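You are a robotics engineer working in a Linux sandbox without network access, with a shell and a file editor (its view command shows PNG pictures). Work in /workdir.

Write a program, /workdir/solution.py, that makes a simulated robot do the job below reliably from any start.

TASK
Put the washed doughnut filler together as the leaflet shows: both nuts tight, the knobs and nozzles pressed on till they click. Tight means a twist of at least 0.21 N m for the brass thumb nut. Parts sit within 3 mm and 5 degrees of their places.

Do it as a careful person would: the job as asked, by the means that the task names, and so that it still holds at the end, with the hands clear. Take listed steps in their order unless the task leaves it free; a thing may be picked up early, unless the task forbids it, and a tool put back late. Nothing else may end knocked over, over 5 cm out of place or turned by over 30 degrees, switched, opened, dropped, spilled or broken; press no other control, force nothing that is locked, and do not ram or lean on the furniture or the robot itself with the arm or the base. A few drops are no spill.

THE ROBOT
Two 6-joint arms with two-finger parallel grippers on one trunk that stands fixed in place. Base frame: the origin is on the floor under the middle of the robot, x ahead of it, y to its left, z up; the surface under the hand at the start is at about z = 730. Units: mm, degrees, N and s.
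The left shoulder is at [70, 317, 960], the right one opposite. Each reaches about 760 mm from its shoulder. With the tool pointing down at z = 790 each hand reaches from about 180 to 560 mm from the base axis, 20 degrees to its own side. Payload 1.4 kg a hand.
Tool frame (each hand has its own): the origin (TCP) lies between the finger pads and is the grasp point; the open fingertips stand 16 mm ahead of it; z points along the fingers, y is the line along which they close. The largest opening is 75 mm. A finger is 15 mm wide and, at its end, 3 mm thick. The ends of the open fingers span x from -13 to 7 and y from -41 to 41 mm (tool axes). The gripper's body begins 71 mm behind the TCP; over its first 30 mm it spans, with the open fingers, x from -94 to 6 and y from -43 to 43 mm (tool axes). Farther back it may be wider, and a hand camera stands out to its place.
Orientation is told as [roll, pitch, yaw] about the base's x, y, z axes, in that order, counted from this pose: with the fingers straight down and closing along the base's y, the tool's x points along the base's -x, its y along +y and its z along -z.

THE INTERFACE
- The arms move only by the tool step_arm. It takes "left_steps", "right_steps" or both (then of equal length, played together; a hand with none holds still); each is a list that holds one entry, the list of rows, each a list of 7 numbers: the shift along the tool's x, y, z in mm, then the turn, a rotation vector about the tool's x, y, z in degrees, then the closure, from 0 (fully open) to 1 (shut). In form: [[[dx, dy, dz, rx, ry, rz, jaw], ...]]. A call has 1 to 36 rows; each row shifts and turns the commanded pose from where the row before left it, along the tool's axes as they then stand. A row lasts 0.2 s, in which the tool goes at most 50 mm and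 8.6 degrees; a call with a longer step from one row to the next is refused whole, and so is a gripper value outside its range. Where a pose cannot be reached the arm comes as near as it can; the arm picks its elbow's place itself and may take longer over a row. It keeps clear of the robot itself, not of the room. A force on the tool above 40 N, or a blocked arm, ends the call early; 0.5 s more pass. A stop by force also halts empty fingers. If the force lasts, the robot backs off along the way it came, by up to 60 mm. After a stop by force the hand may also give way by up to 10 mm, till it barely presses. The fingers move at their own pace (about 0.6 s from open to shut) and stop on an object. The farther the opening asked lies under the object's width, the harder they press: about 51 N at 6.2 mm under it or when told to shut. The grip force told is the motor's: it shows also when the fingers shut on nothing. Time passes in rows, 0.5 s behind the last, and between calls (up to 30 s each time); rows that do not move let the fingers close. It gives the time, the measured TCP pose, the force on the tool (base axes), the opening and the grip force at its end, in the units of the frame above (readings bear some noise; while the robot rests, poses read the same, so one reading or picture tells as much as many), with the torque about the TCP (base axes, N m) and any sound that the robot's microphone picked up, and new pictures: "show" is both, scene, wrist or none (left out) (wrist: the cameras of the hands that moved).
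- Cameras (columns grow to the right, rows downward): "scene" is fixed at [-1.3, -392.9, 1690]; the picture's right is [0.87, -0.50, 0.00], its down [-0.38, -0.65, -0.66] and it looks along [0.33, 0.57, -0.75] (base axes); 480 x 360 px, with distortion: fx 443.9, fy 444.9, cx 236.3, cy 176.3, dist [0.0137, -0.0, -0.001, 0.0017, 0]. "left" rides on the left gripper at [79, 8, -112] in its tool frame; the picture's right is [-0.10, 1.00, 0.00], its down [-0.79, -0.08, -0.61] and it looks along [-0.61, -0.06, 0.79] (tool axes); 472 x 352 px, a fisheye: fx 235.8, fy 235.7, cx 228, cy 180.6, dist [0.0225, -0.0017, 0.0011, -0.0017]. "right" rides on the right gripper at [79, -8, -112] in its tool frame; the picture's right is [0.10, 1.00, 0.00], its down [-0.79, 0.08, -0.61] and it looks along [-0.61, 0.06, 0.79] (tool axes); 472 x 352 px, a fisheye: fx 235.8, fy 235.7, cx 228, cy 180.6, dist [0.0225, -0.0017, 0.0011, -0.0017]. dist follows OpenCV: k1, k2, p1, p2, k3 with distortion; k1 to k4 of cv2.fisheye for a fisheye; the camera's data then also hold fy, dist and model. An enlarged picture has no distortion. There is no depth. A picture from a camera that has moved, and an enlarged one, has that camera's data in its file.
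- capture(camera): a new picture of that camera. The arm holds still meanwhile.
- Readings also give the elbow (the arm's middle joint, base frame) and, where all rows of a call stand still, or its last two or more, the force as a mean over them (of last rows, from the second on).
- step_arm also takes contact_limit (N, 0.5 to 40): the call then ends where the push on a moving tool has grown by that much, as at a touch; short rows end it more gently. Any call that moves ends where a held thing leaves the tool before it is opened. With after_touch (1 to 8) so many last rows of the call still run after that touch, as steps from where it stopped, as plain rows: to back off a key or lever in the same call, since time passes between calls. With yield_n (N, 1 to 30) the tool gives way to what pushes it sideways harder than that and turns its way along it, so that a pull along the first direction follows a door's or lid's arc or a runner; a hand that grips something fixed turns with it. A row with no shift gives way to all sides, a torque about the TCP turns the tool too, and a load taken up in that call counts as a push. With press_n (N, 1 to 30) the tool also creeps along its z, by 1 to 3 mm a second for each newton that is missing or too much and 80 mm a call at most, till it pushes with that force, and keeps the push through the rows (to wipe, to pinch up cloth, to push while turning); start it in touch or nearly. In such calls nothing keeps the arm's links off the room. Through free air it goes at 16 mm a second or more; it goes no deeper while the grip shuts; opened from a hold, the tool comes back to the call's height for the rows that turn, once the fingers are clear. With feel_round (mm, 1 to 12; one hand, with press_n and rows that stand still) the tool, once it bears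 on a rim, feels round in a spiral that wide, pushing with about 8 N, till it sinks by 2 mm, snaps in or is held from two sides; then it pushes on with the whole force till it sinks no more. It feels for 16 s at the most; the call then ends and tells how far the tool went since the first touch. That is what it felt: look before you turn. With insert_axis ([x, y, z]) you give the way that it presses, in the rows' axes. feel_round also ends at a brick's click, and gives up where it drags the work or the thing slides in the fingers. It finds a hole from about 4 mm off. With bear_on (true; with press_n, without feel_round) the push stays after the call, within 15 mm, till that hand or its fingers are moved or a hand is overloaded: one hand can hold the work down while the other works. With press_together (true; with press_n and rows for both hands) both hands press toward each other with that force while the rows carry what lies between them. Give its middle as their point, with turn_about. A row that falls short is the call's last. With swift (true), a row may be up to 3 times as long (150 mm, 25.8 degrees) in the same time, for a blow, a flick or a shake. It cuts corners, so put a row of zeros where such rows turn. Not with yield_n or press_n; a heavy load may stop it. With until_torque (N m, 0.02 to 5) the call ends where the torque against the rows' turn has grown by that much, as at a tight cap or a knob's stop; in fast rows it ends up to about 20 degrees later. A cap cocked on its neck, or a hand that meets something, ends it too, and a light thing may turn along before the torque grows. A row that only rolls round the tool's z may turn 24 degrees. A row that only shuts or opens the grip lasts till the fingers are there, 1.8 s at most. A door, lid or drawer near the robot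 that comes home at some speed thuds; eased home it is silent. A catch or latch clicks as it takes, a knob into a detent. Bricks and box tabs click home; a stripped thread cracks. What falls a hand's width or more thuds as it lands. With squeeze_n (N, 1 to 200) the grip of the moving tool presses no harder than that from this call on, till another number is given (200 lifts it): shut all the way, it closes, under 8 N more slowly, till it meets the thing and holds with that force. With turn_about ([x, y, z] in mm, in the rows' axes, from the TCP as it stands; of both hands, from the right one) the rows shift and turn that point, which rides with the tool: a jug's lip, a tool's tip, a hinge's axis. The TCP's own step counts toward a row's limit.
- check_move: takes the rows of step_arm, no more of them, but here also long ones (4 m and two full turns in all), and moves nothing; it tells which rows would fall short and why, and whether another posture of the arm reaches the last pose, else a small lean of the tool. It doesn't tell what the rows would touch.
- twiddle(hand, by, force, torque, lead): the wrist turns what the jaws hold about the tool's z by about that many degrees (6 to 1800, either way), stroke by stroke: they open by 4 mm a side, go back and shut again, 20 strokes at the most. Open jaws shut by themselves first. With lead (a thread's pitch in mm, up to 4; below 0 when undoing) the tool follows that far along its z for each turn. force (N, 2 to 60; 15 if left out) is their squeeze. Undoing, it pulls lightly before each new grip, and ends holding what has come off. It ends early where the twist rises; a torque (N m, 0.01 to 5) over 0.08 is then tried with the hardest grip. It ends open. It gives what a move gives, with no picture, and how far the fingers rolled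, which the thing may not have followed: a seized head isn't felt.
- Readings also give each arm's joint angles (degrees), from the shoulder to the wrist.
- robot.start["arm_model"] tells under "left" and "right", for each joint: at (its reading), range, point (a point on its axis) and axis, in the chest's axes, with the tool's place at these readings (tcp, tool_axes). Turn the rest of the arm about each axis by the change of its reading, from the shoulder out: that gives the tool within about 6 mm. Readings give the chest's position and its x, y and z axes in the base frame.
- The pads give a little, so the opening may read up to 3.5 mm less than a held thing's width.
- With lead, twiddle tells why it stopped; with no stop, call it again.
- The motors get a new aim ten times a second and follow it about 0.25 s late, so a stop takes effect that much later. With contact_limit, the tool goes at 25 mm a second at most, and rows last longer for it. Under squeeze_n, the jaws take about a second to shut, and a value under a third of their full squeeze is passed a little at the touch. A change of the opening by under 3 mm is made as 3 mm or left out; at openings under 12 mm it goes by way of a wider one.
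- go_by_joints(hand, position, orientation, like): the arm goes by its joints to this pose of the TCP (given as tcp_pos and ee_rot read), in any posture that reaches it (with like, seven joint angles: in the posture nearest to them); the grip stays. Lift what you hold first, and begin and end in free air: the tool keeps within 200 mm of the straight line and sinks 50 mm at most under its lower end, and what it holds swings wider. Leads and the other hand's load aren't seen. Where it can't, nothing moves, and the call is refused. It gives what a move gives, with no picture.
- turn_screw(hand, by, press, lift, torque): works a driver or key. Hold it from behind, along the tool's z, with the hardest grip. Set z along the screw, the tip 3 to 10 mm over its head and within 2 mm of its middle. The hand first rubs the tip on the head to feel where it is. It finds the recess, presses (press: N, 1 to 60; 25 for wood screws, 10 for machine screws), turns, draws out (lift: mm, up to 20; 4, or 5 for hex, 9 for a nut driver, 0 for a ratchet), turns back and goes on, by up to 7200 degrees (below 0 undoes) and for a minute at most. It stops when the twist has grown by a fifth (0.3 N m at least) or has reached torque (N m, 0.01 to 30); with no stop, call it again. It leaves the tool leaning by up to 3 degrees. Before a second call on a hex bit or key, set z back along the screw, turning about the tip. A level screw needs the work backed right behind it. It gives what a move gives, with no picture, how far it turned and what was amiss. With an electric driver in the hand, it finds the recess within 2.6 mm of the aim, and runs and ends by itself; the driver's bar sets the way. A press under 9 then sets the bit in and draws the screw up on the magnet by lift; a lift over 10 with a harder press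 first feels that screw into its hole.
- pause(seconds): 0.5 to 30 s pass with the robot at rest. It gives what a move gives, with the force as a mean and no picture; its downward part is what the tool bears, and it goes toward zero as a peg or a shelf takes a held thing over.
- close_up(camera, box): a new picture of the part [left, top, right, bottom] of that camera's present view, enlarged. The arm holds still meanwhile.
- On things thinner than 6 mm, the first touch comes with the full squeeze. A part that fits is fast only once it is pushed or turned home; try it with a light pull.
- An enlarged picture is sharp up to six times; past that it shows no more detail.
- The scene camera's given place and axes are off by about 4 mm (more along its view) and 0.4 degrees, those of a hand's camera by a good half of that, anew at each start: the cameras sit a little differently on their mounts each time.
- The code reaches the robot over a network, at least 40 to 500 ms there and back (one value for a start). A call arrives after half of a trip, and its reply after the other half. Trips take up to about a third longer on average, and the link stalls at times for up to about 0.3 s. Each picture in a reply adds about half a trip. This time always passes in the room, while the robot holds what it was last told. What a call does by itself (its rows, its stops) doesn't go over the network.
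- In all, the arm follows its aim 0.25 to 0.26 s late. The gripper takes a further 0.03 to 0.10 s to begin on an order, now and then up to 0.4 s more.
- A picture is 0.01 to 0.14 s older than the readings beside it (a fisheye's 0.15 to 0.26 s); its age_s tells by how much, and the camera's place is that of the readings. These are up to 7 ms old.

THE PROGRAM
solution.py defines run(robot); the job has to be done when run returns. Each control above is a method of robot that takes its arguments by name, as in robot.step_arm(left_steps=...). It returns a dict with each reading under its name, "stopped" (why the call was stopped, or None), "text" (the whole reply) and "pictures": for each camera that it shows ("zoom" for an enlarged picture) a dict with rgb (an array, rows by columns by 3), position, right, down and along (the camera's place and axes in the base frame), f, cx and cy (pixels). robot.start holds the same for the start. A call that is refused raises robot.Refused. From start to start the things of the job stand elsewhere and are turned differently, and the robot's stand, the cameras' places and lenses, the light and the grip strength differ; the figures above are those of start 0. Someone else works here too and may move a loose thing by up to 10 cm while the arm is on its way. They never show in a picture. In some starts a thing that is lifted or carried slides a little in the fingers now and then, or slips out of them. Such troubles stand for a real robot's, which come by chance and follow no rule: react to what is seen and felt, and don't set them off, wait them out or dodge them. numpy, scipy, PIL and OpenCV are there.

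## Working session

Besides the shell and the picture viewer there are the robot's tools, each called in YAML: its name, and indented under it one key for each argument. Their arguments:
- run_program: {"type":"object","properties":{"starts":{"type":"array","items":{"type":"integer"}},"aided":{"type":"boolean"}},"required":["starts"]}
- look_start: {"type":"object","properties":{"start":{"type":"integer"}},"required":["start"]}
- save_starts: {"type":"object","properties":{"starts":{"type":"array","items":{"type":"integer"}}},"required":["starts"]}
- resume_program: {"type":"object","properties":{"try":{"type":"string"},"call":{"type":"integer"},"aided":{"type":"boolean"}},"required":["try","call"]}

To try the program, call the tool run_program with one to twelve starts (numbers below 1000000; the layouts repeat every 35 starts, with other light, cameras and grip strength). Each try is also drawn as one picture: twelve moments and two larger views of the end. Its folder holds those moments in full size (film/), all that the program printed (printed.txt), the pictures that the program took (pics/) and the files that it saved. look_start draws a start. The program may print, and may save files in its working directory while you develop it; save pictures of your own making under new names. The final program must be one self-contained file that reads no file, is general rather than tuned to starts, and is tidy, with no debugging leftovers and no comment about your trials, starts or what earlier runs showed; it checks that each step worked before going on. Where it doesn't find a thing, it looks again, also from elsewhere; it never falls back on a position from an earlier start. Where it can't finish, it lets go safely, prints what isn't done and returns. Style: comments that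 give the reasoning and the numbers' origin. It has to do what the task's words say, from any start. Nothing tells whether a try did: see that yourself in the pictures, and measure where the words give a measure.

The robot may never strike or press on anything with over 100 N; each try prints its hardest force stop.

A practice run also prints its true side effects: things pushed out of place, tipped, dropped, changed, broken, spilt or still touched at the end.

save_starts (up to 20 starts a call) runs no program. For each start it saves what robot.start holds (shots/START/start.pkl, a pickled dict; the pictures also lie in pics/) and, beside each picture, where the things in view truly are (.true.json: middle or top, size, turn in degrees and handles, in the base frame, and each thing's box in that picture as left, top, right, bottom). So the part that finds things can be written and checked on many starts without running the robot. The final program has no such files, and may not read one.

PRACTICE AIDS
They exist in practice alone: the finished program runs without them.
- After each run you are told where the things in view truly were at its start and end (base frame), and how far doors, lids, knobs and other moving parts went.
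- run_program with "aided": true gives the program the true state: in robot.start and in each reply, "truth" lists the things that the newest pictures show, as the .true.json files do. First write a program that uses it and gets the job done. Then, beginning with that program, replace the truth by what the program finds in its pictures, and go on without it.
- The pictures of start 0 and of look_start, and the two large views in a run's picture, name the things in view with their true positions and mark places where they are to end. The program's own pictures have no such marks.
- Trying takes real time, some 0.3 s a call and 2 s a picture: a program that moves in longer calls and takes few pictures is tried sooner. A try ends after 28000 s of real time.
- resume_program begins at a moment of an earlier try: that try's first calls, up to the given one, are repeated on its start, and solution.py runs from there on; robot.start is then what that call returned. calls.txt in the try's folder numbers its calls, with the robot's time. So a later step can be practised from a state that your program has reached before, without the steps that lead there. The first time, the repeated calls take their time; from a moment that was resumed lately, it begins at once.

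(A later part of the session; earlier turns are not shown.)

```bash
cd /workdir; cat src/k_job.py
```

```text
# ---------------------------------------------------------------------------------------------
# The job
# ---------------------------------------------------------------------------------------------
PITCH = 1.25          # of the studs' M8 thread
NUT_START = 150.8     # a nut's middle where its thread meets the stud's
NUT_TIGHT = 143.0     # and where it stands on the plate


def leaflet_seats():
    """The leaflet's steps, in its order. Heights are those of the parts' middles."""
    def row(kind, ys, z, *numbers):
        return [Seat(kind, shift((0, y, z)), *numbers) for y in ys]
    # The fingers do not fit into a valve seat, so a ball is let go at its mouth. A nozzle holds
    # on by itself 5 mm before its click, which is as near as the hand may come to the plate.
    return (row(BALL, ROW, 56, 34, 0, 29) + row(BARREL, ROW, 97, 8, 5) + row(PLATE, [0], 129, 29, 6)
            + row(NUT, STUDS, NUT_START, 8, 3) + row(PISTON, ROW, 130.3, 64, 10) + row(BAR, [0], 172.2, 24, 6)
            + row(KNOB, ROW, 191, 11.5, 2)
            + [Seat(NOZZLE, shift((-71.5, y, 50.6)) @ turn(Y, -90), 16.5, 6, 5) for y in ROW])


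class Job(Hands):
    def __init__(self, robot):
        super().__init__(robot)
        self.seats = leaflet_seats()
        self.nuts = [seat for seat in self.seats if seat.kind is NUT]

    def prepare(self, whim):
        """Find the filler, its trays and its parts. A part that is missed is looked for again in its turn."""
        self.left.relax()
        self.right.relax()
        if self.leaflet not in self.scene.things:
            self.find_fixtures()
            self.left.park()    # out of the watcher's way, whose place is told from the filler and the trays
            self.look(self.watcher, apply(self.body.pose, 190 * circle(8) + 50 * Z))
        for _ in range(2):
            if any(self.lost(kind) for kind in KINDS):
                self.find_parts(KINDS)

    # ----- Choosing what to take, and how
    def loose(self, kind):
        placed = [seat.part for seat in self.seats]
        return [part for part in self.parts if part.kind is kind and part in self.scene.things and part not in placed]

    def resting_places(self, part, shunned=None):
        """The empty holders, and the clearest spots of the bench with each way the part can lie."""
        kind, to_body = part.kind, inverse(self.body.pose)
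        solids = self.scene.solids([part]) + STAND.solids
        raised = [solid for solid in solids if place_of(solid[0])[2] > BENCH]
        rests = []    # pose, depth and cost
        if kind in (NOZZLE, PISTON) and not shunned:
            rests = [(pose, 14 * (kind is PISTON), 0) for pose in self.holders(kind)]
        places = apply(self.body.pose, lattice(range(-130, 260, 15), range(-420, 440, 15), [0]))
        if shunned:
            places = places[norm(places - place_of(shunned.pose)) > 190]
        room = gap(raised, places + 10 * Z, 150) - np.abs(norm((places - self.left.shoulder)[:, :2]) - 340) / 3
        for i in peaks(room + 30, places, 4, 100):
            for rest in kind.rests if kind.is_round else kind.rests[:1]:
                lies = kind.is_round and abs(rest[2, 2]) < 0.5    # and so it may roll
                for yaw in range(0, 360, 30) if lies else [0] if kind.is_round else range(0, 180, 30):
                    pose = shift(places[i] + kind.height(rest) * Z) @ turn(Z, yaw) @ rest
                    if gap(raised, apply(pose, kind.shape.hull)).min() > 12:
                        rests.append((pose, 0, 1 + 2 * lies))
        return [Seat(kind, shift(place_of(local)), depth, 3 * (depth > 0), 0, shift(-place_of(local)) @ local, cost)
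                for local, depth, cost in ((to_body @ pose, depth, cost) for pose, depth, cost in rests)]

    def taking(self, arm, part, pose=None, without=(), limit=np.inf):
        """What it costs to take a part with each of its grasps that costs under a limit, and the tool poses."""
        grasps = grasps_of(part.kind)
        extra, solids = np.array([grasp.cost for grasp in grasps]), self.scene.solids([part, *without])
        poses = (part.pose if pose is None else pose) @ part.kind.spins
        costs, tools = efforts(arm, poses, grasps, part.kind.lift, solids, extra < limit)
        return costs + extra, tools

    def plan(self, parts, seat, whim, shunned=None):
        """The cheapest first move of one of these parts to the seat: (arm, part, grasp, tool, where to).

        Without a seat, the part is to be put down away from the shunned one. A whim adds chance
        to the costs, so that a step that went wrong is tried another way.
        """
        grasps, plans = grasps_of(parts[0].kind), [(np.inf,)]
        extra = np.array([grasp.cost for grasp in grasps])
        seating = self.seat_efforts(self.left, parts[0], seat, grasps)[0] if seat else 0
        # The usual ways are tried first: (arm, by way of a resting place, dearest grasp, good enough).
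        for arm, staged, limit, enough in ((self.left, False, 3, 8), (self.left, True, 3, 14), (self.left, False, 99, 14),
                                           (self.left, True, 99, 20), (self.right, True, 99, np.inf)):
            for part in parts if seat or staged else []:
                taking, tools = self.taking(arm, part, limit=limit)
                taking += whim * (self.chance.random(len(grasps)) + self.chance.random())
                taking -= 20 * bool(seat and self.is_in(part, seat))    # it only needs pressing home
                for place in self.resting_places(part, shunned) if staged and np.isfinite(taking).any() else [seat]:
                    first, then = taking + seating, 0
                    if place is not seat:
                        first = taking + self.seat_efforts(arm, part, place, grasps, np.isfinite(taking))[0]
                        wanted = np.isfinite(seating) & (extra < 3) & (first.min() + 2 + place.cost < min(plans)[0])
                        then = 2 + place.cost + (extra + self.seat_efforts(self.left, part, place, grasps, wanted)[0] + seating).min()
                    best = first.argmin()
                    plans.append((first[best] + then, len(plans), arm, part, grasps[best], tools[best], place))
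            cost, *plan = min(plans)
            if cost < enough + 2 * whim:
                note("plan", plan[1].side, staged, cost, plan[2], plan[3].pose, self.above(plan[5], 0))
                return plan[1:]

    def find_again(self, parts, holes=()):
        """Look afresh for parts that have gone astray: near where they were last, then all over the bench."""
        for part, middle in [(part, place_of(part.pose)) for part in parts if part.parent]:
            if part not in self.scene.things:
                self.views = []
                self.find_parts([part.kind], middle, 140, holes)
        if any(part not in self.scene.things for part in parts):
            self.find_parts({part.kind for part in parts}, holes=holes)

    def take(self, arm, part, grasp, tool, seat=None):
        """Grip a part and lift it, unless it is in its seat already."""
        is_in = seat and self.is_in(part, seat)
        self.pick(arm, part, grasp, tool, SUNK if is_in else part.lie)
        if not is_in:    # less high under an overhang
            shares = np.linspace(0.2, 1, 5)
            lifted = shift(np.outer(shares, part.kind.lift)) @ arm.hand.pose
            room = arm.gaps(np.nan_to_num(arm.readings_for(lifted)), arm.opening, self.scene.solids([part]), True)
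            arm.glide(lifted[np.argmax(room.min(1).clip(max=4) + shares)])

    def transfer(self, parts, seat, whim, shunned=None):
        """Bring one of these parts to a seat, or else aside, whatever has to be done first. Gives the part."""
        for _ in range(10):
            if any(part not in self.scene.things for part in parts):
                raise Mishap(f"a {parts[0].kind.name} is not to be seen")
            plan = self.plan(parts, seat, whim, shunned)
            if not plan:
                self.make_room(parts, whim, shunned)
                continue
            arm, part, grasp, tool, place = plan
            self.take(arm, part, grasp, tool, seat)
            self.put(arm, place)
            if place is not seat:
                self.look_over(part, LEVEL)
            if place is seat or not seat:
                return part
        raise Mishap(f"no {parts[0].kind.name} comes to lie as needed")

    # ----- Parts that the hand cannot get at
    def make_room(self, parts, whim, shunned):
        """Put aside one loose part that is in the way of these. If none is, push one of them into the open."""
        options = []
        for part in parts:
            others = [other for kind in KINDS for other in self.loose(kind) if other not in (part, shunned)]
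            others = sorted((other for other in others if norm(place_of(other.pose) - place_of(part.pose)) < 260),
                            key=lambda other: -norm(place_of(other.pose) - place_of(part.pose)))
            least = self.taking(self.left, part, without=others)[0].min()
            for other in others if np.isfinite(least) else []:   # leave as many as may stay
                rest = [one for one in others if one is not other]
                if self.taking(self.left, part, without=rest)[0].min() < least + 3:
                    others = rest
            if others and np.isfinite(least):
                options.append((len(others), len(options), others[-1], part))
        note("room", [(option[0], option[2]) for option in options])
        if options:
            self.transfer([min(options)[2]], None, whim, min(options)[3])
        elif self.left.margin > GRAZING:
            self.left.margin = self.right.margin = GRAZING
        else:
            self.sweep(parts[self.chance.integers(len(parts))])

    def pokes(self, part, way, poker, grasps):
        """What it costs to push a part this way with each grasp of a poker, and the tool poses."""
        kind, solids = poker.kind if poker else TIPS, self.scene.solids([part, poker])
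        own, raised = part.shape.solids_at(part.pose), [solid for solid in solids if place_of(solid[0])[2] > BENCH]
        across, offsets = np.cross(Z, way), apply(part.pose, part.shape.hull) - place_of(part.pose)
        # The poker stands 5 mm behind the part, with its foot 4.5 mm over the part's; off centre along a wall.
        behind = 5 + kind.size[0] / 2 - (offsets[np.abs(offsets @ across) < kind.size[0] / 2 + 8] @ way).min()
        feet = place_of(part.pose) - behind * way + (4.5 - part.kind.height(part.pose)) * Z
        stances = shift(feet + np.outer((0, 3, -3, 6, -6), across))[:, None] @ LEANS[:None if poker else 1]
        stances = stances @ shift(kind.size[2] / 2 * Z)
        hulls = apply(stances, kind.shape.hull)
        rooms = np.min([gap(own, hulls, 3), *(gap(raised, hulls + far * way, 3) for far in range(0, 41, 8))], (0, -1))
        stances = stances[rooms.argmax(0), range(rooms.shape[1])][rooms.max(0) > rooms.max() - 1]
        shut = [Grasp(grasp.pose, grasp.width, grasp.width) for grasp in grasps]
        costs, tools = efforts(self.left, (stances[:, None] @ kind.spins).reshape(-1, 4, 4), shut, 38 * way, solids,
                               rooms.max() > 0.5, 0, own)
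        return costs + 3 - rooms.max(), tools

    def plan_push(self, part, poker=None, grasps=POKES, extra=0):
        """The best way to push a part into the open with a poker or the fingertips: (way, grasp, tool)."""
        raised = [solid for solid in self.scene.solids([part, poker]) if place_of(solid[0])[2] > BENCH]
        hull, plans, pokes = apply(part.pose, part.shape.hull), [(np.inf,)], {}
        for far in range(30, 181, 25):
            for i, way in enumerate(circle(24)):
                track = np.linspace(0, far, far // 8)[:, None, None] * way
                if np.isfinite(pokes.get(i, [0])[0]).any() and (gap(raised, hull + track) > gap(raised, hull, 3) - 1).all():
                    then = self.taking(self.left, part, shift(far * way) @ part.pose, [poker], 3)[0].min()
                    if then + far / 25 < min(plans)[0]:
                        costs, tools = pokes[i] = pokes.get(i) or self.pokes(part, way, poker, grasps)
                        best = (costs + extra).argmin()
                        plans.append((then + far / 25 + (costs + extra)[best], len(plans), way, best, tools[best]))
            if min(plans)[0] < 6 + far / 15:
                break
        note("push", "piston" if poker else "tips", min(plans)[0], far, min(plans)[2:4])
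        return min(plans)[2:] if np.isfinite(min(plans)[0]) else None

    def take_poker(self, part):
        """Take a piston as a longer finger, held so that it can push this part."""
        arm, grasps = self.left, grasps_of(PISTON)
        options = [(*self.taking(arm, poker, limit=2), poker) for poker in self.loose(PISTON) if poker is not part]
        for costs, tools, poker in sorted(options, key=lambda option: option[0].min()):
            usable = np.flatnonzero(np.isfinite(costs))
            push = len(usable) and self.plan_push(part, poker, grasps[usable], costs[usable])
            if push:
                return self.take(arm, poker, grasps[usable[push[1]]], tools[usable[push[1]]])

    def sweep(self, part):
        """Push a part out of a nook with the fingertips or, where the hand has no room, with a piston."""
        arm = self.left
        for _ in range(12):
            push = self.plan_push(part, arm.load, [arm.held()] if arm.load else POKES)
            if not push:
                if arm.load:    # it is to be held another way
                    self.clear_hand(arm)
                    continue
                self.take_poker(part)
                if arm.load:
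                    continue
                self.scene.lose(part)    # another look may tell otherwise
                raise Mishap(f"the {part.kind.name} lies where it cannot be got at")
            way, _, tool = push
            lifts = shift(np.outer((25, 15, 8, 0), Z))
            if not arm.load:
                arm.grip(0, 20)
            arm.travel(arm.first_free(lifts @ tool))
            self.look(arm)
            arm.settle(tool, 1.5)
            # Round on round, the part would slip aside on a longer push. Going slowly lets no ball run on.
            arm.glide(shift(35 * way) @ tool, 2)
            self.scene.set_down(part, shift(30 * way) @ part.pose, part.lie)
            arm.glide(arm.first_free(lifts @ shift(26 * way) @ tool))
            with contextlib.suppress(Mishap):
                self.look_over(part, part.lie)
            self.find_again([part])
            if part not in self.scene.things or self.taking(arm, part, without=[arm.load], limit=3)[0].min() < 6:
                break
        self.clear_hand(arm)

    # ----- One step of the leaflet
    def fill(self, seat, whim):
        """One part of one step of the leaflet."""
        astray = [part for part in self.parts if part not in self.scene.things and (part.parent or part.kind is seat.kind)]
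        self.find_again(astray, [self.above(seat, 0)] if seat.force else [])
        if not self.loose(seat.kind):
            raise Mishap(f"no {seat.kind.name} is to be seen")
        there = [part for part in self.loose(seat.kind) if self.is_in(part, seat)]
        if there and seat.kind in (BALL, NOZZLE):    # left by an earlier try; these are not gripped again
            part = there[0]
            self.go_to_see((place_of(part.pose) + 8 * Z + 3 * circle(5), Z))
        else:
            part = self.transfer(there or self.loose(seat.kind), seat, whim)
        if part.kind is NOZZLE and seat.needs_click:
            self.confirm(self.left, part, SUNK)
            note("half on", self.offset(part, seat), self.skew(part, seat))
            if not self.is_in(part, seat):
                raise Mishap("the nozzle is not on its spigot")
            self.prod(self.left, part, seat)
            if not seat.needs_click:
                self.scene.set_down(part, self.above(seat, 0), SUNK)
        self.check(seat, part)

    def check(self, seat, part):
        """Look at a part that has just been put in its seat, and take it as done if it sits well."""
        arm, scene = self.left, self.scene
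        if part.kind is BALL:   # it shows only as a red spot at the bottom of its seat
            self.look(arm)
            top = place_of(part.pose) + 8 * Z + 3 * circle(8)
            redness = self.picture(arm, top).tint(top, RED).mean()
            note("ball", redness)
            if redness < 0.3:
                scene.lose(part)
                raise Mishap("the ball is not in its seat")
        else:
            if part.kind is BARREL:
                self.tell_ends(part, SUNK)
            else:
                self.confirm(arm, part, SUNK)
            note("placed", self.offset(part, seat), self.skew(part, seat))
            *off, height = self.offset(part, seat)
            # One look is good to 3 mm; a part that has missed its seat stands 8 mm high or more.
            if norm(off) > 4.5 or height > 5.5 or self.skew(part, seat) > 5:
                raise Mishap(f"the {part.kind.name} does not sit right")
            if seat.needs_click:
                raise Mishap(f"the {part.kind.name} has not clicked")
        scene.set_down(part, self.above(seat, 0), (0.4, 0.4, 0.4, 0.3, 0.3, 0.3))
        seat.part = part

    def clear_hand(self, arm, seat=None, whim=0):
        """Put down what the hand holds, drawing it out first if it is partly in the seat."""
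        part = arm.load
        if part and seat and norm(self.offset(part, seat)[:2]) < 15:
            outs = (np.array([16, 11, 6]) + seat.depth - self.offset(part, seat)[2]).clip(0)
            arm.glide(arm.first_free(shift(np.outer(outs, self.mouth(seat)[:3, 2])) @ arm.hand.pose))
        if part:
            part.grasp = arm.held()
            places = self.resting_places(part)
            for short in 0, 3, 7, 15:    # fingers that reach lower than the part have to let it go from above
                for place in places:
                    place.short, place.force = short, place.force * (not short)
                costs = [place.cost + self.seat_efforts(arm, part, place, [part.grasp])[0][0] for place in places]
                if np.isfinite(min(costs)):
                    break
            self.put(arm, places[np.argmin(costs + whim * self.chance.random(len(costs)))])

    # ----- The nuts
    def over_nut(self, seat, rolls, heights):
        """Tool poses in line with a nut's stud, rolled clockwise. The pads then span the nut's rim."""
        mouth = self.mouth(seat)
        facing = np.degrees(np.arctan2(*(place_of(mouth) - self.left.shoulder)[1::-1])) - turn_of(mouth)[2]
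        return mouth @ shift(np.multiply.outer(np.add(heights, 12), Z)) @ turn(Z, facing - rolls) @ DOWN @ shift(2 * X)

    def half_turns(self, seat, most, twist=None):
        """Turn a nut down by half turns: lightly, or with the hardest grip till it takes a twist."""
        arm, nut, rolls = self.left, seat.part, np.linspace(-90, 90, 19)
        arm.grip(42)
        arm.travel(self.over_nut(seat, -90, self.offset(nut, seat)[2] + 25))
        self.look(arm)
        self.look(arm, apply(nut.pose, nut.shape.hull))
        try:
            for count in range(most):
                height = self.offset(nut, seat)[2]
                if count:
                    arm.follow(arm.readings_for(self.over_nut(seat, rolls[::-1], height)), 100, swift=True)
                arm.settle(self.over_nut(seat, -90, height), 1.3, 2)
                arm.grip(0, 200 if twist else 12)
                if not 23 < arm.opening < 31:
                    raise Mishap("the fingers missed the nut")
                lowest = NUT_TIGHT - NUT_START
                aims = arm.readings_for(self.over_nut(seat, rolls, np.maximum(height - (rolls + 90) / 360 * PITCH, lowest)))
                aims += arm.sag() + arm.give(-1.5 * Z, place_of(nut.pose))    # a light push starts the thread
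                if not twist:
                    arm.steer(aims, 100, swift=True, until_torque=0.25)
                elif self.twist(aims, twist):
                    return
                self.scene.set_down(nut, self.above(seat, max(height - PITCH / 2, lowest)), (0.3, 0.3, 0.1, 0.3, 0.3, 0))
                arm.grip(42)
            if twist:
                raise Mishap("the nut does not get tight")
        finally:
            arm.back_off(42)

    def twist(self, aims, wanted):
        """Roll the gripped nut through these aims in small steps, till it takes the wanted twist."""
        arm, at, felt = self.left, 0.0, 0.0
        while at < len(aims) - 1:
            at = min(at + (1.2 if felt < 0.15 else 0.6), len(aims) - 1)    # 12 or 6 degrees
            arm.steer([np.array([np.interp(at, range(len(aims)), angles) for angles in aims.T])], 20)
            # The last joint's spring tells the twist, less 0.9 degrees of friction; so does its motor.
            felt = (STIFFNESS[5] * (arm.joints[5] - arm.aims[5] - 0.9) + arm.reply["left_wrist_torque"][2]) / 2
            note("twist", at, felt, arm.aims[5] - arm.joints[5], arm.reply["left_wrist_torque"][2], arm.opening)
            if felt > wanted:
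                return True

    def steps(self):
        """The steps of the job in order, as (what it is, its seat, what to call with a whim)."""
        yield "find the parts", None, self.prepare
        for seat in self.seats:
            yield f"put on a {seat.kind.name}", seat, functools.partial(self.fill, seat)
            if seat is self.nuts[-1]:
                # One nut alone would lever the plate up, so both are first run down to 1 mm over it.
                for nut in self.nuts:
                    yield "run a nut down", nut, lambda whim, nut=nut: self.half_turns(nut, round(
                        (self.offset(nut.part, nut)[2] + NUT_START - NUT_TIGHT - 1) / (PITCH / 2)))
                # 0.21 N m are asked; the grip turns over the nut's corners at about 0.5.
                for nut, twist in zip(self.nuts + self.nuts[:1], (0.2, 0.36, 0.36)):
                    yield "tighten a nut", nut, lambda whim, nut=nut, twist=twist: self.half_turns(nut, 14, twist)

    def persist(self, seat, action, tries=8):
        """Do a step, and again another way as long as it goes wrong."""
        for count in range(tries):
            try:
                for arm in self.left, self.right:
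                    arm.margin = np.interp(count, (1, 4), (CLEAR, GRAZING))
                    self.clear_hand(arm, seat, count)
                return action(2.0 * min(count, 4))
            except Mishap as mishap:
                note("MISHAP", mishap)
                if count == tries - 1:
                    raise

    def withdraw(self):
        """Put down whatever is held, and take the hands out of the way."""
        for arm in self.left, self.right:
            with contextlib.suppress(Mishap):
                self.persist(None, lambda whim: arm.park(), 3)


def run(robot):
    job = Job(robot)
    steps = list(job.steps())
    try:
        while steps:
            job.persist(*steps[0][1:])
            steps.pop(0)
        print("The filler is put together.")
    except Mishap as mishap:
        print(f"Stopped because {mishap}. Not done: " + "; ".join(step[0] for step in steps))
    finally:
        job.withdraw()
```

```bash
cd /workdir; cat src/f_arm.py
```

```text
# ---------------------------------------------------------------------------------------------
# An arm
# ---------------------------------------------------------------------------------------------
DOWN = np.diag([-1.0, 1, -1, 1])    # the tool with its fingers straight down
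BACK_OFF = 45.0                     # the hand comes and goes along its fingers by this much
CLEAR, GRAZING = 0.8, -0.7          # the room that the fingers should have, and will do if nothing else helps
# From robot.start["arm_model"]: the way to each joint, its axis, and the way on to the TCP.
LINKS = shift([(0, 0, 0), (20, 0, 0), (0, 0, 264), (245, 0, 60), (0, 0, -74), (0, 0, 0)])
AXES = np.array([Z, Y, Y, Y, X, Z])
FLANGE = shift((-44, 0, -166.3)) @ DOWN
# The joints' ranges, counted from those links, less 4 degrees for the readings' errors.
LOWEST, HIGHEST = np.array([[-140, -84, -62, -174, -84, -114], [140, 114, 81, -6, 84, 114]])
# The joints are springs (N m a degree, from the force readings), and stick till their aim leads
# by the angles of FRICTION. Sideways the tool gives some 5 mm for a newton, so it is pushed by
# leading each joint's aim by just the angle that the wanted force takes.
STIFFNESS = np.radians([80, 80, 80, 10, 10, 10])
FRICTION = np.array([0.18, 0.38, 0.28, 0.33, 0.16, 0.2])
LEVERS = np.array([6, 7, 6, 3, 3, 1.5])    # about how far the hand moves for a degree of each joint
# A finger from its tip backward: z, how far it reaches toward -x, and how thick it is.
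FINGER = np.array([(16, -8.5, 2.8), (11, -12.5, 3.7), (6, -16, 4.5), (0, -20.5, 5.5), (-7, -27, 6.7),
                   (-15, -34, 8.7), (-25, -43, 13), (-36, -56, 18), (-49, -85, 22), (-62, -92, 22)])


def finger_shape(side):
    """The outline that a finger shows its camera; y counts from the finger's inner face."""
    shape = Shape(2.5)
    inner = [(3, 0.15, 16), (-8, 0.15, 16), (-19, 0.15, 1.5), (-42, 1.6, -24.5)]
    outer = [(4.5, 2.8, 16), (5, 7.6, -12.5), (4.2, 17.3, -37)]
    for corners in np.array(inner) * [1, side, 1], np.array(outer) * [1, side, 1]:
        for a, b in zip(corners, corners[1:]):
            shape.line(a, b)
    shape.line((3.7, 0.5 * side, 16), (3.7, 2.3 * side, 16))
    return shape


def hand_spheres():
    """Spheres (x, y, z, radius) that cover the hand, each with the side to which it opens."""
    rows = []
    for z in (14.6, 10.5, 6, 1, -5, -12, -21, -32, -44, -57):
        far, thick = (np.interp(-z, -FINGER[:, 0], FINGER[:, i]) for i in (1, 2))
        r = thick / 2
        rows += [(x, side * r, z, r, side) for side in (1, -1)
                 for x in np.linspace(far + r, 5 - r, 3 if z > 0 else 4)]
    rows += [(x, side * y, z, 2, side) for x, z in ((-85, -48), (-93, -55), (-93, -63))    # the fingers' heels
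             for y in (2, 20) for side in (1, -1)]
    # Farther from the fingertips the pose is less sure, so these are 3 mm larger than the parts.
    rows += [(x, side * 24, -74, 3, side) for x in (-94, -44, 6) for side in (1, -1)]      # carriers
    rows += [(*corner, 3, 0) for corner in lattice((-94, 6), (-43, 43), (-71, -101))]      # palm
    rows += [(*middle, 23, 0) for middle in lattice((-75, -44, -13), (-24, 24), [-89])]
    rows += [(-44, 0, -125, 34, 0), (-44, 0, -166, 37, 0), (-85, 0, -120, 22, 0)]          # motors
    rows += [(85, y, -123, 21, 0) for y in (-9, 9)] + [(x, 0, -112, 14, 0) for x in (20, 48)]    # camera
    rows += [(x, y, z, 4, 0) for x, z in ((88, -102), (101, -128), (69, -119)) for y in (-26, 26)]
    return np.array(rows)


HAND = hand_spheres()
# The corners of camera, fingers and palm that the robot keeps off its own stand.
CORNERS = np.array([(x, 8 + side * 18, z) for x, z in ((88, -102), (94, -115), (101, -128), (75, -148)) for side in (1, -1)]
                   + [(x, side * y, z) for side in (1, -1) for x, y, z in
                      ((6, 20, 16), (6, 25, -14), (6, 42, -55), (6, 43, -100), (-92, 42, -52))], float)
# Spheres that cover the arm's long links, and the motor that stands out ahead of the wrist.
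UPPER_ARM = np.array([(0, 0, z, 45.0) for z in (70, 140, 210, 280)])
FOREARM = np.array([(x, 0, 60.0, 45) for x in (65, 125, 185, 245)])
WRIST = np.array([(45, 0, -30, 26), (55, 0, -74, 34), *[(82, 20 * y, 20 * z - 74, 15) for y, z, _ in circle(6)]])


def joints_of(poses, shoulder):
    """Joint angles for tool poses, as the motors would read them; NaN where out of reach."""
    wrist = apply(poses, np.array([[-44, 0, -166.3]]))[..., 0, :] - shoulder
    swivel = np.degrees(np.arctan2(wrist[..., 1], wrist[..., 0]))
    axes = turn(Z, -swivel) @ poses @ DOWN
    pitch = np.arctan2(axes[..., 0, 2], axes[..., 2, 2])
    out = norm(wrist[..., :2]) - 20 + 74 * np.sin(pitch)
    up = wrist[..., 2] + 74 * np.cos(pitch)
    forearm = np.hypot(245, 60)
    cosine = (out ** 2 + up ** 2 - 264 ** 2 - forearm ** 2) / (2 * 264 * forearm)
    bend = np.arccos(np.where(np.abs(cosine) < 1, cosine, np.nan))
    lean = np.arctan2(out, up) - np.arctan2(forearm * np.sin(bend), 264 + forearm * np.cos(bend))
    elbow = bend + np.arctan2(60, 245) - np.pi / 2
    angles = [lean, elbow, pitch - lean - elbow, np.arcsin(np.clip(-axes[..., 1, 2], -1, 1)),
              np.arctan2(axes[..., 1, 0], axes[..., 1, 1])]
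    return np.stack([swivel, *np.degrees(angles)], -1)


def leeway(joints):
    """How far the joint nearest to its limit is from it; below 0 where out of reach."""
    return np.nan_to_num(np.minimum(joints - LOWEST, HIGHEST - joints).min(-1), nan=-90)


def tool_at(arm, azimuth, radius, height, tilt, yaw=0.0):
    """A pose told round the arm's shoulder: tilt leans the fingertips away from it."""
    place = shift(np.stack(np.broadcast_arrays(radius, 0, height), -1))
    return shift(arm.shoulder * [1, 1, 0]) @ turn(Z, azimuth) @ place @ turn(Y, -tilt) @ turn(Z, yaw) @ DOWN


class Mishap(Exception):
    """A step did not go as meant."""


class Arm:
    # What is left of the readings' error once the joints' offsets are known. It changes over
    # some 100 mm of travel.
    WOBBLE = (0.7, 0.7, 0.7, 0.17, 0.17, 0.17)

    def __init__(self, robot, scene, side):
        self.robot, self.scene, self.side = robot, scene, side
        self.shoulder = np.array([60.0, 300 if side == "left" else -300, 960])
        # Each joint reads up to a few degrees wrong, and the whole arm sags a little.
        self.foot = scene.add(None, np.eye(4), (2, 2, 1, 0.7, 0.7, 0))
        self.foot.motion = shift(self.shoulder)
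        self.links = []
        for axis in AXES:
            doubt = np.concatenate([[0.6] * 3, 0.25 + 1.4 * axis])
            self.links.append(scene.add(([self.foot] + self.links)[-1], np.eye(4), doubt))
        self.flange = scene.add(self.links[-1], np.eye(4), (2.5, 2.5, 2.5, 0.3, 0.3, 1.5))
        self.flange.motion = FLANGE
        self.hand = scene.add(self.flange, np.eye(4), self.WOBBLE)
        self.fingers = [Frame(self.hand, np.eye(4), None, finger_shape(side)) for side in (1, -1)]
        self.reading, self.jaw, self.load, self.clicks = None, 0.0, None, 0
        self.read(robot.start)
        self.aims, self.bias = self.joints, np.zeros(6)
        picture = robot.start["pictures"][side]
        self.camera = scene.add(self.hand, inverse(self.reading) @ camera_of(picture), (2, 2, 2, 0.25, 0.25, 0.25))
        self.lens = View(picture, self.camera)    # to tell what a pose would show
        self.white, self.other, self.chance = None, None, np.random.default_rng(0)
        self.snags = np.zeros((0, 6))    # joint readings that the arm has failed to get to
        self.margin = CLEAR              # the least room for the fingers round a part

    def read(self, reply):
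        """Take in a reply's readings."""
        self.reply, before = reply, self.reading
        self.reading = shift(reply[self.side + "_tcp_pos"])
        angles = Rotation.from_euler("xyz", reply[self.side + "_ee_rot"], degrees=True)
        self.reading[:3, :3] = angles.as_matrix() @ DOWN[:3, :3]
        self.joints = joints_of(self.reading, self.shoulder)
        self.opening = reply[self.side + "_grip_width"]
        for link, motion in zip(self.links, LINKS @ turn(AXES, self.joints)):
            link.motion = motion
        for finger, side in zip(self.fingers, (1, -1)):
            finger.motion = shift(side * self.opening / 2 * Y)
        if before is not None:
            travel = norm(twist_between(before, self.reading, place_of(before)) * [1, 1, 1, 3, 3, 3])
            self.scene.fade(self.hand, np.exp(-travel / 150), self.WOBBLE)

    def chain(self, joints, true=True):
        """The poses of the six links and of the tool at these joint readings."""
        pose, poses = (self.foot.pose if true else self.foot.motion), []
        for i, link in enumerate(self.links):
            pose = pose @ LINKS[i] @ turn(AXES[i], joints[..., i]) @ (link.local if true else np.eye(4))
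            poses.append(pose)
        return poses + [pose @ FLANGE @ (self.flange.local @ self.hand.local if true else np.eye(4))]

    def blinds(self, open_fingers=False):
        """The corners of the hand's parts that stand in its camera's view."""
        wide = self.opening / 2 + 20
        pieces = [np.vstack([lattice((-60, 7), (-wide, 0, wide), [-56]), lattice((-60, 15), (-45, 45), (-75, -130))])]
        if not open_fingers:
            corners = np.array([(x, y, z) for z, far, thick in FINGER for x in (far, 5) for y in (0, thick)])
            pieces += [(corners + self.opening / 2 * Y) * [1, side, 1] for side in (1, -1)]
        return [apply(self.hand.pose, piece) for piece in pieces]

    def view(self, picture):
        if self.white is None:   # the first picture, over the bench, shows how the camera sits on the hand
            view = View(picture, self.camera, self.blinds(True))
            self.scene.fit(self.fingers, [view], 8, 10, self.scene.first_guess(self.fingers, view))
            self.white = view.white
        return View(picture, self.camera, self.blinds(), self.white)

    def screens(self):
        """Boxes that cover the arm, as it stands in the fixed camera's view."""
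        shape = Shape()
        for (front, _, _), (back, far, thick) in zip(FINGER, [*FINGER[1:-1], (-78, -94, 27)]):
            for side in 1, -1:
                shape.box((far - 2, 7), sorted(side * (self.opening / 2 + np.array([-1, thick + 2]))), (back, front + 2))
        covers = zip([self.hand, *self.links[1:4]], (HAND[HAND[:, 3] > 13], UPPER_ARM, FOREARM, WRIST), (3, 15, 15, 8))
        return shape.solids_at(self.hand.pose) + [(frame.pose @ shift(sphere[:3]), np.full(3, sphere[3] + more), False)
                                                  for frame, spheres, more in covers for sphere in spheres]

    def readings_for(self, poses):
        """The joint readings at which the tool truly has these poses."""
        joints = joints_of(poses, self.shoulder)
        for _ in range(2):
            joints = np.where(np.isnan(joints).any(-1, keepdims=True), (LOWEST + HIGHEST) / 2, joints)
            miss = inverse(self.chain(joints)[-1]) @ self.chain(joints, False)[-1]
            joints = joints_of(poses @ miss, self.shoulder)
        return joints

    def spare(self, joints):
        """The leeway in degrees, or the mm left to the stand less 4, whichever is less."""
        links = self.chain(np.nan_to_num(joints), False)
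        corners = gap(STAND.solids, apply(links[-1], CORNERS * [1, np.sign(self.shoulder[1]), 1]))
        wrist = gap(STAND.solids, np.stack([place_of(links[3]), place_of(links[4])], -2), 80) - 45
        # A joint's stop goes by its true angle, the robot's own limit by its reading.
        offsets = (turn_of(np.array([link.local for link in self.links])) * AXES).sum(1)
        return np.min([leeway(joints), leeway(joints + offsets), corners.min(-1) - 4, wrist.min(-1) - 4], 0)

    def first_free(self, poses):
        """The first of these poses that the arm has reach and room for, or else the best of them."""
        joints = self.readings_for(poses)
        room = self.gaps(np.nan_to_num(joints), self.opening, self.scene.solids([self.load])).min(1)
        return poses[np.argmax(np.minimum(self.spare(joints), room).clip(max=1))]

    def gaps(self, joints, opening, solids, loaded=False):
        """How far each sphere of the arm, and each point of its load, is from the solids."""
        links = self.chain(joints)
        hand = HAND[:, :3] + np.multiply.outer(np.divide(opening, 2), HAND[:, 4:] * Y)
        gaps = [gap(solids, apply(links[-1], hand), 57) - HAND[:, 3]]
        gaps += [gap(solids, apply(link, spheres[:, :3]), 65) - spheres[:, 3]
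                 for link, spheres in ((links[2], FOREARM), (links[3], WRIST))]
        if loaded and self.load:
            gaps.append(gap(solids + STAND.solids, apply(links[-1] @ self.load.local, self.load.shape.hull), 22) - 2)
        return np.concatenate(gaps, -1)

    def call(self, control, **arguments):
        try:
            reply = getattr(self.robot, control)(**arguments)
        except self.robot.Refused as refusal:
            raise Mishap(f"a move was refused: {refusal}") from None
        self.read(reply)
        self.clicks += "snap" in str(reply.get("heard"))
        return reply

    def relax(self):
        """Command the pose that the arm has. That ends any push, and makes the command known."""
        self.aims, reply = self.joints, self.reply
        self.call("go_by_joints", hand=self.side, position=list(reply[self.side + "_tcp_pos"]),
                  orientation=list(reply[self.side + "_ee_rot"]))

    def play(self, aims, **options):
        """Command these joint angles, one row for each set."""
        poses = self.chain(np.array([self.aims, *aims]), False)[-1]
        steps = inverse(poses[:-1]) @ poses[1:]
        rows = np.column_stack([place_of(steps), turn_of(steps), [self.jaw] * len(steps)])
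        self.aims = aims[-1]
        for first in range(0, len(rows), 36):
            options[self.side + "_steps"] = [rows[first:first + 36].tolist()]
            reply = self.call("step_arm", **options)
            stopped = reply["stopped"] or ("out of reach" in reply["text"] and "the arm fell short")
            if stopped:
                self.relax()
            if self.load and self.opening < min(self.load.gripped - 3, 0.75 * self.load.gripped):
                part, self.load = self.load, None
                part.has_fallen = True
                self.scene.lose(part)
                if self.opening > 2:    # it has sunk onto something, and they have shut on a thinner piece of it
                    self.back_off(part.grasp.opening)
                raise Mishap(f"the {part.kind.name} slipped out of the fingers")
            if stopped:
                raise Mishap(stopped)

    def grip(self, opening, squeeze=200):
        self.jaw = float(np.clip(1 - opening / 75, 0, 1))
        self.play([self.aims], squeeze_n=squeeze)

    def held(self):
        """The grasp on the load, as it has turned out."""
        return Grasp(inverse(self.load.local), self.load.grasp.width, self.load.grasp.opening)

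    def give(self, force, point, torque=0 * Z):
        """How far each joint's aim has to lead for a force at a point (N) and a torque (N m)."""
        links = np.array(self.chain(self.joints)[:6])
        axes = (links[:, :3, :3] @ AXES[..., None])[..., 0]
        return (np.cross(axes, point - place_of(links)) @ force / 1000 + axes @ torque) / STIFFNESS

    def sag(self):
        """The lead that carries the arm's unbalanced weight and its load."""
        return self.bias + (self.give(self.load.kind.weight * Z, place_of(self.load.pose)) if self.load else 0)

    def steer(self, corners, pace, rest=1, **options):
        """Take the aims through these corners at `pace` mm a row, setting off and stopping gently."""
        aims = np.vstack([np.linspace(a, b, 40) for a, b in zip([self.aims, *corners], corners)])
        poses = self.chain(aims, False)[-1]
        steps = inverse(poses[:-1]) @ poses[1:]
        # A degree counts as 5 mm, which keeps a row under its limits of 50 mm and 8.6 degrees.
        way = np.cumsum([0, *np.maximum(norm(place_of(steps)), 5 * norm(turn_of(steps)))])
        count = np.arange(int(way[-1] / pace) + 3)
        speeds = np.minimum(np.minimum(count, count[::-1]) + 1, 3)
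        marks = way[-1] * np.cumsum([*speeds, *[0] * rest]) / speeds.sum()
        self.play(np.transpose([np.interp(marks, way, angles) for angles in aims.T]), **options)

    def thrust(self, force, point):
        """Push for a moment. Leading the arm that far for longer would be taken for a blocked arm."""
        rise = np.linspace(0, 1, 2 + int(norm(force) / 4))    # 4 N take up to 35 mm and 7.5 degrees
        self.play(self.aims + np.outer([*rise[1:], 1, 1, *rise[-2::-1]], self.give(force, point)))

    def follow(self, corners, pace, **options):
        """Go through these joint readings in free air. Each aim leads by the joint's friction."""
        corners, start, sag = np.array(corners), self.joints, self.sag()
        legs = np.diff([start, *corners], axis=0)
        lead, leads = (self.aims - start - sag).clip(-FRICTION / 2, FRICTION / 2), []
        for leg in legs:
            lead = np.where(np.abs(leg) > 0.1, FRICTION * np.tanh(leg / 0.25), lead)
            leads.append(lead)
        self.snags = np.vstack([self.snags, corners[-1]])    # till it has got there
        self.steer(corners + leads + sag, pace, **options)
        if np.abs(corners[-1] - self.joints).max() > 3:    # once more, from a command that is surely known
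            self.relax()
            self.steer([corners[-1] + lead + sag], 12)
        miss = corners[-1] - self.joints
        if np.abs(miss).max() > 3:
            self.relax()
            raise Mishap("the arm did not get where it was sent")
        self.bias, self.snags = (self.bias + 0.2 * miss.clip(-1, 1)).clip(-1.5, 1.5), self.snags[:-1]

    def glide(self, target, pace=12):
        """Go straight to a pose near by."""
        count = 1 + int(norm(place_of(target) - place_of(self.hand.pose)) / 15)
        joints = self.readings_for(between(self.hand.pose, target, np.linspace(0, 1, count + 1)[1:]))
        if self.spare(joints).min() < min(-6, self.spare(self.joints) - 1):
            raise Mishap("a pose is out of reach")
        self.follow(joints, pace)

    def settle(self, target, within, tries=4):
        """Glide to a pose, and again as long as the joints' friction leaves the tool off it."""
        for _ in range(tries):
            self.glide(target, 8)
            miss = twist_between(self.hand.pose, target, place_of(target))
            note("settle", miss)
            if norm(miss[:3] * [1, 1, 0.6]) < within and norm(miss[3:]) < within:
                break

    def back_off(self, opening):
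        """End any push, open the fingers, and draw them back."""
        self.steer([self.joints + self.sag()], 10, 0)
        self.grip(opening)
        self.glide(self.first_free(self.hand.pose @ shift(np.outer((BACK_OFF, 35, 25), -Z))))

    def park(self):
        """Hold the hand high up and to its own side."""
        joints = joints_of(tool_at(self, 25 * np.sign(self.shoulder[1]), 260, 1000, 4), self.shoulder)
        if np.abs(joints - self.joints).max() > 4:
            self.find_way(joints)

    def travel(self, target):
        """Go to a pose far off. Only one arm is over the bench at a time, so the two never meet."""
        joints = self.readings_for(target)
        if self.spare(joints) < -4:
            raise Mishap("a pose is out of reach")
        self.other.park()
        self.find_way(joints)

    def find_way(self, goal):
        """Go to joint readings by way of two corners, which are bred at random till the way is short and clear."""
        ends = np.array([self.joints, goal])
        solids, opening = self.scene.solids([self.load]), max(self.opening, 75 * (1 - self.jaw))

        def room(joints):
            return np.concatenate([self.gaps(joints, opening, solids, True), self.spare(joints)[..., None] + 10], -1)

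        def judge(starts, stops, shares):
            """The costs of legs, and by how much they come too near to things."""
            joints = starts[..., None, :] + shares[:, None] * (stops - starts)[..., None, :]
            gaps, from_ends = room(joints), norm((joints[..., None, :] - ends) * LEVERS)[..., None]
            # All should keep 18 mm off and must keep the least, but near an end no more than it does there.
            lack = ((at_ends + 0.15 * from_ends).min(-2).clip(max=18) - gaps).clip(0)
            fault = ((at_ends + 0.02 * from_ends - slack).min(-2).clip(max=least) - gaps).clip(0).max(-1).sum(-1)
            return norm((stops - starts) * LEVERS) * (1 + (lack.max(-1) ** 2).mean(-1) / 4) + 300 * fault, fault

        # Leaning the shoulder back lifts the hand, and bending the elbow draws it in.
        lifts = [ends + (0, -lean, bend, lean - bend, 0, 0)
                 for lean, bend in ((0, 0), (8, 0), (18, 0), (30, 8), (42, 20), (8, -15))]
        lifts += [self.readings_for(shift(up * Z) @ self.chain(ends)[-1] @ shift(-back * Z))
                  for up, back in ((70, 0), (15, 70))]
        lifts = np.where(np.isnan(lifts).any(-1, keepdims=True), ends, lifts)
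        at_ends, near_end = room(ends), np.linspace(0.2, 1, 10) ** 2
        between_corners = np.linspace(0, 1, 8 + int(norm((goal - self.joints) * LEVERS) / 25))
        # Out of a nook there is no wide way, so narrower ones are allowed by and by.
        for (least, slack), generation in itertools.product([(7, 1), (3, 2), (1, 3), (0, 5)], range(20)):
            if not generation:
                corners = lattice(lifts[:, 0], lifts[:, 1])
            corners = corners.clip(LOWEST - 2, HIGHEST + 2)
            costs, faults = np.sum(judge(ends, corners, near_end), 2) + judge(corners[:, 0], corners[:, 1], between_corners)
            best = costs.argmin()
            length = norm(np.diff([ends[0], *corners[best], ends[1]], axis=0) * LEVERS).sum()
            if not faults[best] and (costs[best] < (1.3 + 0.3 * generation) * length + 30 or generation > 15):
                note("travel", generation + 20 * (7 - least), length, costs[best])
                return self.follow([*corners[best], ends[1]], (28 if self.load else 38) / (1 + (costs[best] > 2 * length + 30)))
            steps = np.geomspace(2, 150, 24)[:, None, None] * self.chance.normal(size=(24, 2, 6)) / LEVERS
            corners = np.concatenate([corners[[best]], corners[best] + steps * (self.chance.random((24, 2, 1)) < 0.7)])
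        raise Mishap("there is no clear way")


class Watcher:
    """The fixed camera. Enlarged, it shows from the side what a hand's camera sees only end on."""
    side, load = "scene", None
    # Things far apart are not known to fit together better than this, so each view is placed anew.
    WOBBLE = (2.5, 2.5, 2.5, 0, 0, 0)

    def __init__(self, robot, scene, arms):
        picture = robot.start["pictures"][self.side]
        self.robot, self.scene, self.arms, self.white = robot, scene, arms, None
        self.mount = scene.add(None, camera_of(picture), (5, 5, 5, 0.4, 0.4, 0.4))
        self.camera = scene.add(self.mount, np.eye(4), self.WOBBLE)
        self.lens = View(picture, self.camera)

    def screens(self):
        return STAND.solids + [box for arm in self.arms for box in arm.screens()]

    def view(self, picture):
        self.scene.fade(self.camera, 0, self.WOBBLE)
        view = View(picture, self.camera, (), self.white, self.screens())
        self.white = view.white
        return view
```

```bash
cd /workdir; ls runs | tail -14; ./lg 050 206 975 1075; cat lg
```

```text
049_start35
049_start77
050_start205
050_start206
050_start210
050_start212
050_start216
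050_start217
050_start221
050_start226
050_start228
050_start231
050_start33
050_start34
975 call step_arm heard: snap F=[-2, 0, -0.2] T=[0.03, -0.04, -0.02] w=0.0
975 thrust 13 1 (363,275,787|z 0.18,0,-0.98)
980 refit nozzle(402,282,780|z -1.00,-0.01,0.01) [0.47 0.50 0.48 0.49 0.30 -0.41 -0.51]
980 placed [0.04 0.16 1. ] 0.82
980 STEP 22 put on a nozzle
980 plan left False 1.99 nozzle(384,81,751|z -1.00,-0.04,0.01) (10,0,28|z -0.95,0,-0.30) (403,336,780|z -1.00,0,0)
985 refit nozzle(384,82,750|z -1.00,-0.03,0.01) [0.46 0.47 0.47 0.45 0.34 -0.44 -0.50]
985 pick nozzle(384,82,750|z -1.00,-0.03,0.01) (356,81,761|z 0.29,0.01,-0.96) [ 0.05 1.24 -0.45 0.01 -0.09 -0.72] 3.14
991 gripped 15.60 7.80
994 MISHAP the fingers missed the nozzle
994 plan left False 3.85 nozzle(384,82,750|z -1.00,-0.03,0.01) (9,0,10|z -0.87,0,-0.50) (403,336,780|z -1.00,0,0)
998 refit nozzle(385,82,750|z -1.00,-0.04,0.01) [0.47 0.45 0.47 0.40 0.22 -0.44 -0.47]
1002 refit nozzle(385,82,750|z -1.00,-0.04,0) [0.46 0.45 0.40 0.34 0.41 -0.40 -0.50]
1002 pick nozzle(385,82,750|z -1.00,-0.04,0) (374,81,760|z 0.50,0.02,-0.87) [ 0.02 -0.31 -0.16 0.01 -0.21 0.26] 2.19
1006 gripped 6.50 7.80
1011 refit nozzle(368,337,782|z -1.00,0,0.07) [0.24 0.48 0.30 0.44 0.37 -0.36 -0.49]
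1014 refit nozzle(376,336,781|z -1.00,0,-0.02) [0.45 0.45 0.29 0.46 0.32 -0.37 -0.44]
1014 inhand [-2.7 0.06 -0.91 0. 3.15 0. ] 18.96
1018 tap [0. 0. 0.] [ 0.18 0.3 20.02] [ 1.09 -0.22 12.25] [-0.40 0.40 -0.80]
1019 slide 2 [ 1.06 -1. 9.05] 1.05 [-6.70 -0.10 5.10]
1020 slide 2 [ 1.06 -1. 9.05] 1.05 [-5.90 0 5.40]
1021 slide 6 [ 1.25 -1.26 4.15] 0.22 [-7.00 -0.90 3.00]
1022 slide 6 [ 1.24 -0.94 4.07] 0.34 [-8.50 -1.30 2.20]
1024 refit nozzle(396,335,782|z -1.00,0,0.01) [0.42 0.44 0.34 0.27 0.42 -0.54 -0.29]
1024 on [ 2.06 -0.98 6.64] 0.90
1030 refit nozzle(397,337,780|z -1.00,-0.01,0.01) [0.45 0.46 0.42 0.46 0.38 -0.37 -0.51]
1030 half on [0.55 0.16 5.88] 0.94
1030 prod [0.04 0.04] (356,331,785|z 0.16,0,-0.99)
1036 touch [ 1.46 -0.16 1.75]
1037 call step_arm heard: snap F=[-3, -0, 2.2] T=[0, -0.01, 0.03] w=0.0
1037 thrust 13 1 (363,333,787|z 0.18,0,-0.98)
1042 refit nozzle(402,337,780|z -1.00,-0.01,0) [0.49 0.51 0.47 0.51 0.31 -0.41 -0.53]
1042 placed [-0.15 0.34 0.98] 0.54
1042 STEP 23 put on a nozzle
1042 plan left False 2.02 nozzle(519,86,751|z -1.00,-0.04,0.01) (10,0,28|z -0.95,0,-0.30) (403,226,780|z -1.00,0,0)
1047 refit nozzle(520,87,750|z -1.00,-0.04,0.01) [0.43 0.41 0.42 0.38 0.21 -0.23 -0.46]
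1047 pick nozzle(520,87,750|z -1.00,-0.04,0.01) (492,86,761|z 0.29,0.01,-0.96) [ 0.96 0.58 -0.24 -0.02 0.33 -0.16] 3.22
1054 gripped 15.60 7.80
1057 MISHAP the fingers missed the nozzle
1057 plan left False 2.85 nozzle(520,87,750|z -1.00,-0.04,0.01) (10,0,29|z -0.92,0,-0.38) (403,226,780|z -1.00,0,0)
1062 refit nozzle(520,87,751|z -1.00,-0.03,0.02) [0.51 0.51 0.51 0.49 0.11 -0.55 -0.53]
1062 pick nozzle(520,87,751|z -1.00,-0.03,0.02) (491,86,761|z 0.37,0.01,-0.93) [-0.21 -0.13 0.35 -0.01 0.13 -0.4 ] 3.29
1067 gripped 6.50 7.80
1072 refit nozzle(368,227,777|z -1.00,0,0.01) [0.52 0.50 0.31 0.41 0.48 -0.43 -0.50]
1075 refit nozzle(380,226,780|z -1.00,0,-0.01) [0.53 0.53 0.49 0.34 0.37 -0.39 -0.54]
1075 inhand [-0.9 -0.02 0.27 0.08 -0.17 0.21] 18.03
#!/bin/bash
# lg RUN START [from to] : the log without the routine lines
grep -v -e go_by -e settle -e '  look' -e ' travel ' -e 'stops so far: [0-9]* F' -e CHECKP runs/$(printf %03d $((10#$1)))_start${2:-*}/dev.log | awk -v a=${3:-0} -v b=${4:-99999} '$1>=a && $1<=b {$2="";$3="";$4="";print}' | sed -e 's/|x [-0-9.,]*)/)/g' -e 's/  */ /g' -e 's/\([0-9]\)\.[0-9]\([,|]\)/\1\2/g' -e 's/-0\.00/0/g' -e 's/0\.00/0/g'| cut -c1-${W:-130}
```

```bash
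cd /workdir; cat tmp/sh.py; cat tmp/raw.py; python tmp/sh.py 050:206 984-985,997-1002 4 400 ; ls runs/050_start206 runs/050_start206/pics | head -30
```

```text
import sys,glob,cv2,numpy as np
# sh.py run first last [cols] [scale]
run=glob.glob('/workdir/runs/%03d_start%s'%(int(sys.argv[1].split(':')[0]),(sys.argv[1].split(':')+['*'])[1]))[0]
sel=sys.argv[2]
fs=sorted(glob.glob(run+'/ov/*.jpg'))
def keep(f):
    b=f.split('/')[-1][:-4]; n=int(b[:4])
    if sel=='i': return b.endswith('i')
    for p in sel.split(','):
        a=p.split('-')
        if int(a[0])<=n<=int(a[-1]): return True
fs=[f for f in fs if keep(f)]
cols=int(sys.argv[3]) if len(sys.argv)>3 else 3; w=int(sys.argv[4]) if len(sys.argv)>4 else 500
ims=[]
for f in fs:
    im=cv2.imread(f); s=w/im.shape[1]; im=cv2.resize(im,None,fx=s,fy=s,interpolation=cv2.INTER_AREA); im=cv2.convertScaleAbs(im,alpha=1.25)
    cv2.putText(im,f.split('/')[-1][:-4],(4,16),0,.55,(0,255,255),2); ims.append(im)
h=max(i.shape[0] for i in ims); ims=[np.pad(i,((0,h-i.shape[0]),(0,w-i.shape[1]),(0,0))) for i in ims]
while len(ims)%cols: ims.append(ims[0]*0)
cv2.imwrite('/workdir/tmp/s.png',np.vstack([np.hstack(ims[i:i+cols]) for i in range(0,len(ims),cols)]))
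# raw.py RUN:START a,b,c ... cols width : the raw pictures of those calls
import sys,glob,pickle,cv2,numpy as np
sys.path.insert(0,'/workdir/dev'); ims=[]
for spec,calls in zip(sys.argv[1:-2:2],sys.argv[2:-2:2]):
    run,s=spec.split(':'); f=open(glob.glob('/workdir/runs/%03d_start%s'%(int(run),s))[0]+'/log.pkl','rb'); want=[int(c) for c in calls.split(',')]
    for i in range(max(want)+1):
        n,k,r=pickle.load(f)
        if i in want:
            im=cv2.imdecode(list(r['pictures'].values())[0]['rgb'],1)[...,::-1]; w=int(sys.argv[-1]); sc=w/max(im.shape[:2])
            im=cv2.resize(np.clip(im*(150/np.percentile(im,75)),0,255).astype(np.uint8),None,fx=sc,fy=sc,interpolation=cv2.INTER_AREA); o=np.zeros((w,w,3),np.uint8); o[:im.shape[0],:im.shape[1]]=im[:w,:w]
            cv2.putText(o,'%s:%d'%(s,i),(3,14),0,.5,(0,255,255),1); ims.append(o)
c=int(sys.argv[-2]); ims+=[0*ims[0]]*(-len(ims)%c); cv2.imwrite('/workdir/tmp/s.png',np.vstack([np.hstack(ims[i:i+c]) for i in range(0,len(ims),c)]))
runs/050_start206:
calls.txt
ck_prepared.json
ck_prepared.pkl
ck_s00.json
ck_s00.pkl
ck_s01.json
ck_s01.pkl
ck_s02.json
ck_s02.pkl
ck_s03.json
ck_s03.pkl
ck_s04.json
ck_s04.pkl
ck_s05.json
ck_s05.pkl
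ck_s06.json
ck_s06.pkl
ck_s07.json
ck_s07.pkl
ck_s08.json
ck_s08.pkl
ck_s09.json
ck_s09.pkl
ck_s10.json
ck_s10.pkl
ck_s11.json
ck_s11.pkl
ck_s12.json
ck_s12.pkl
```

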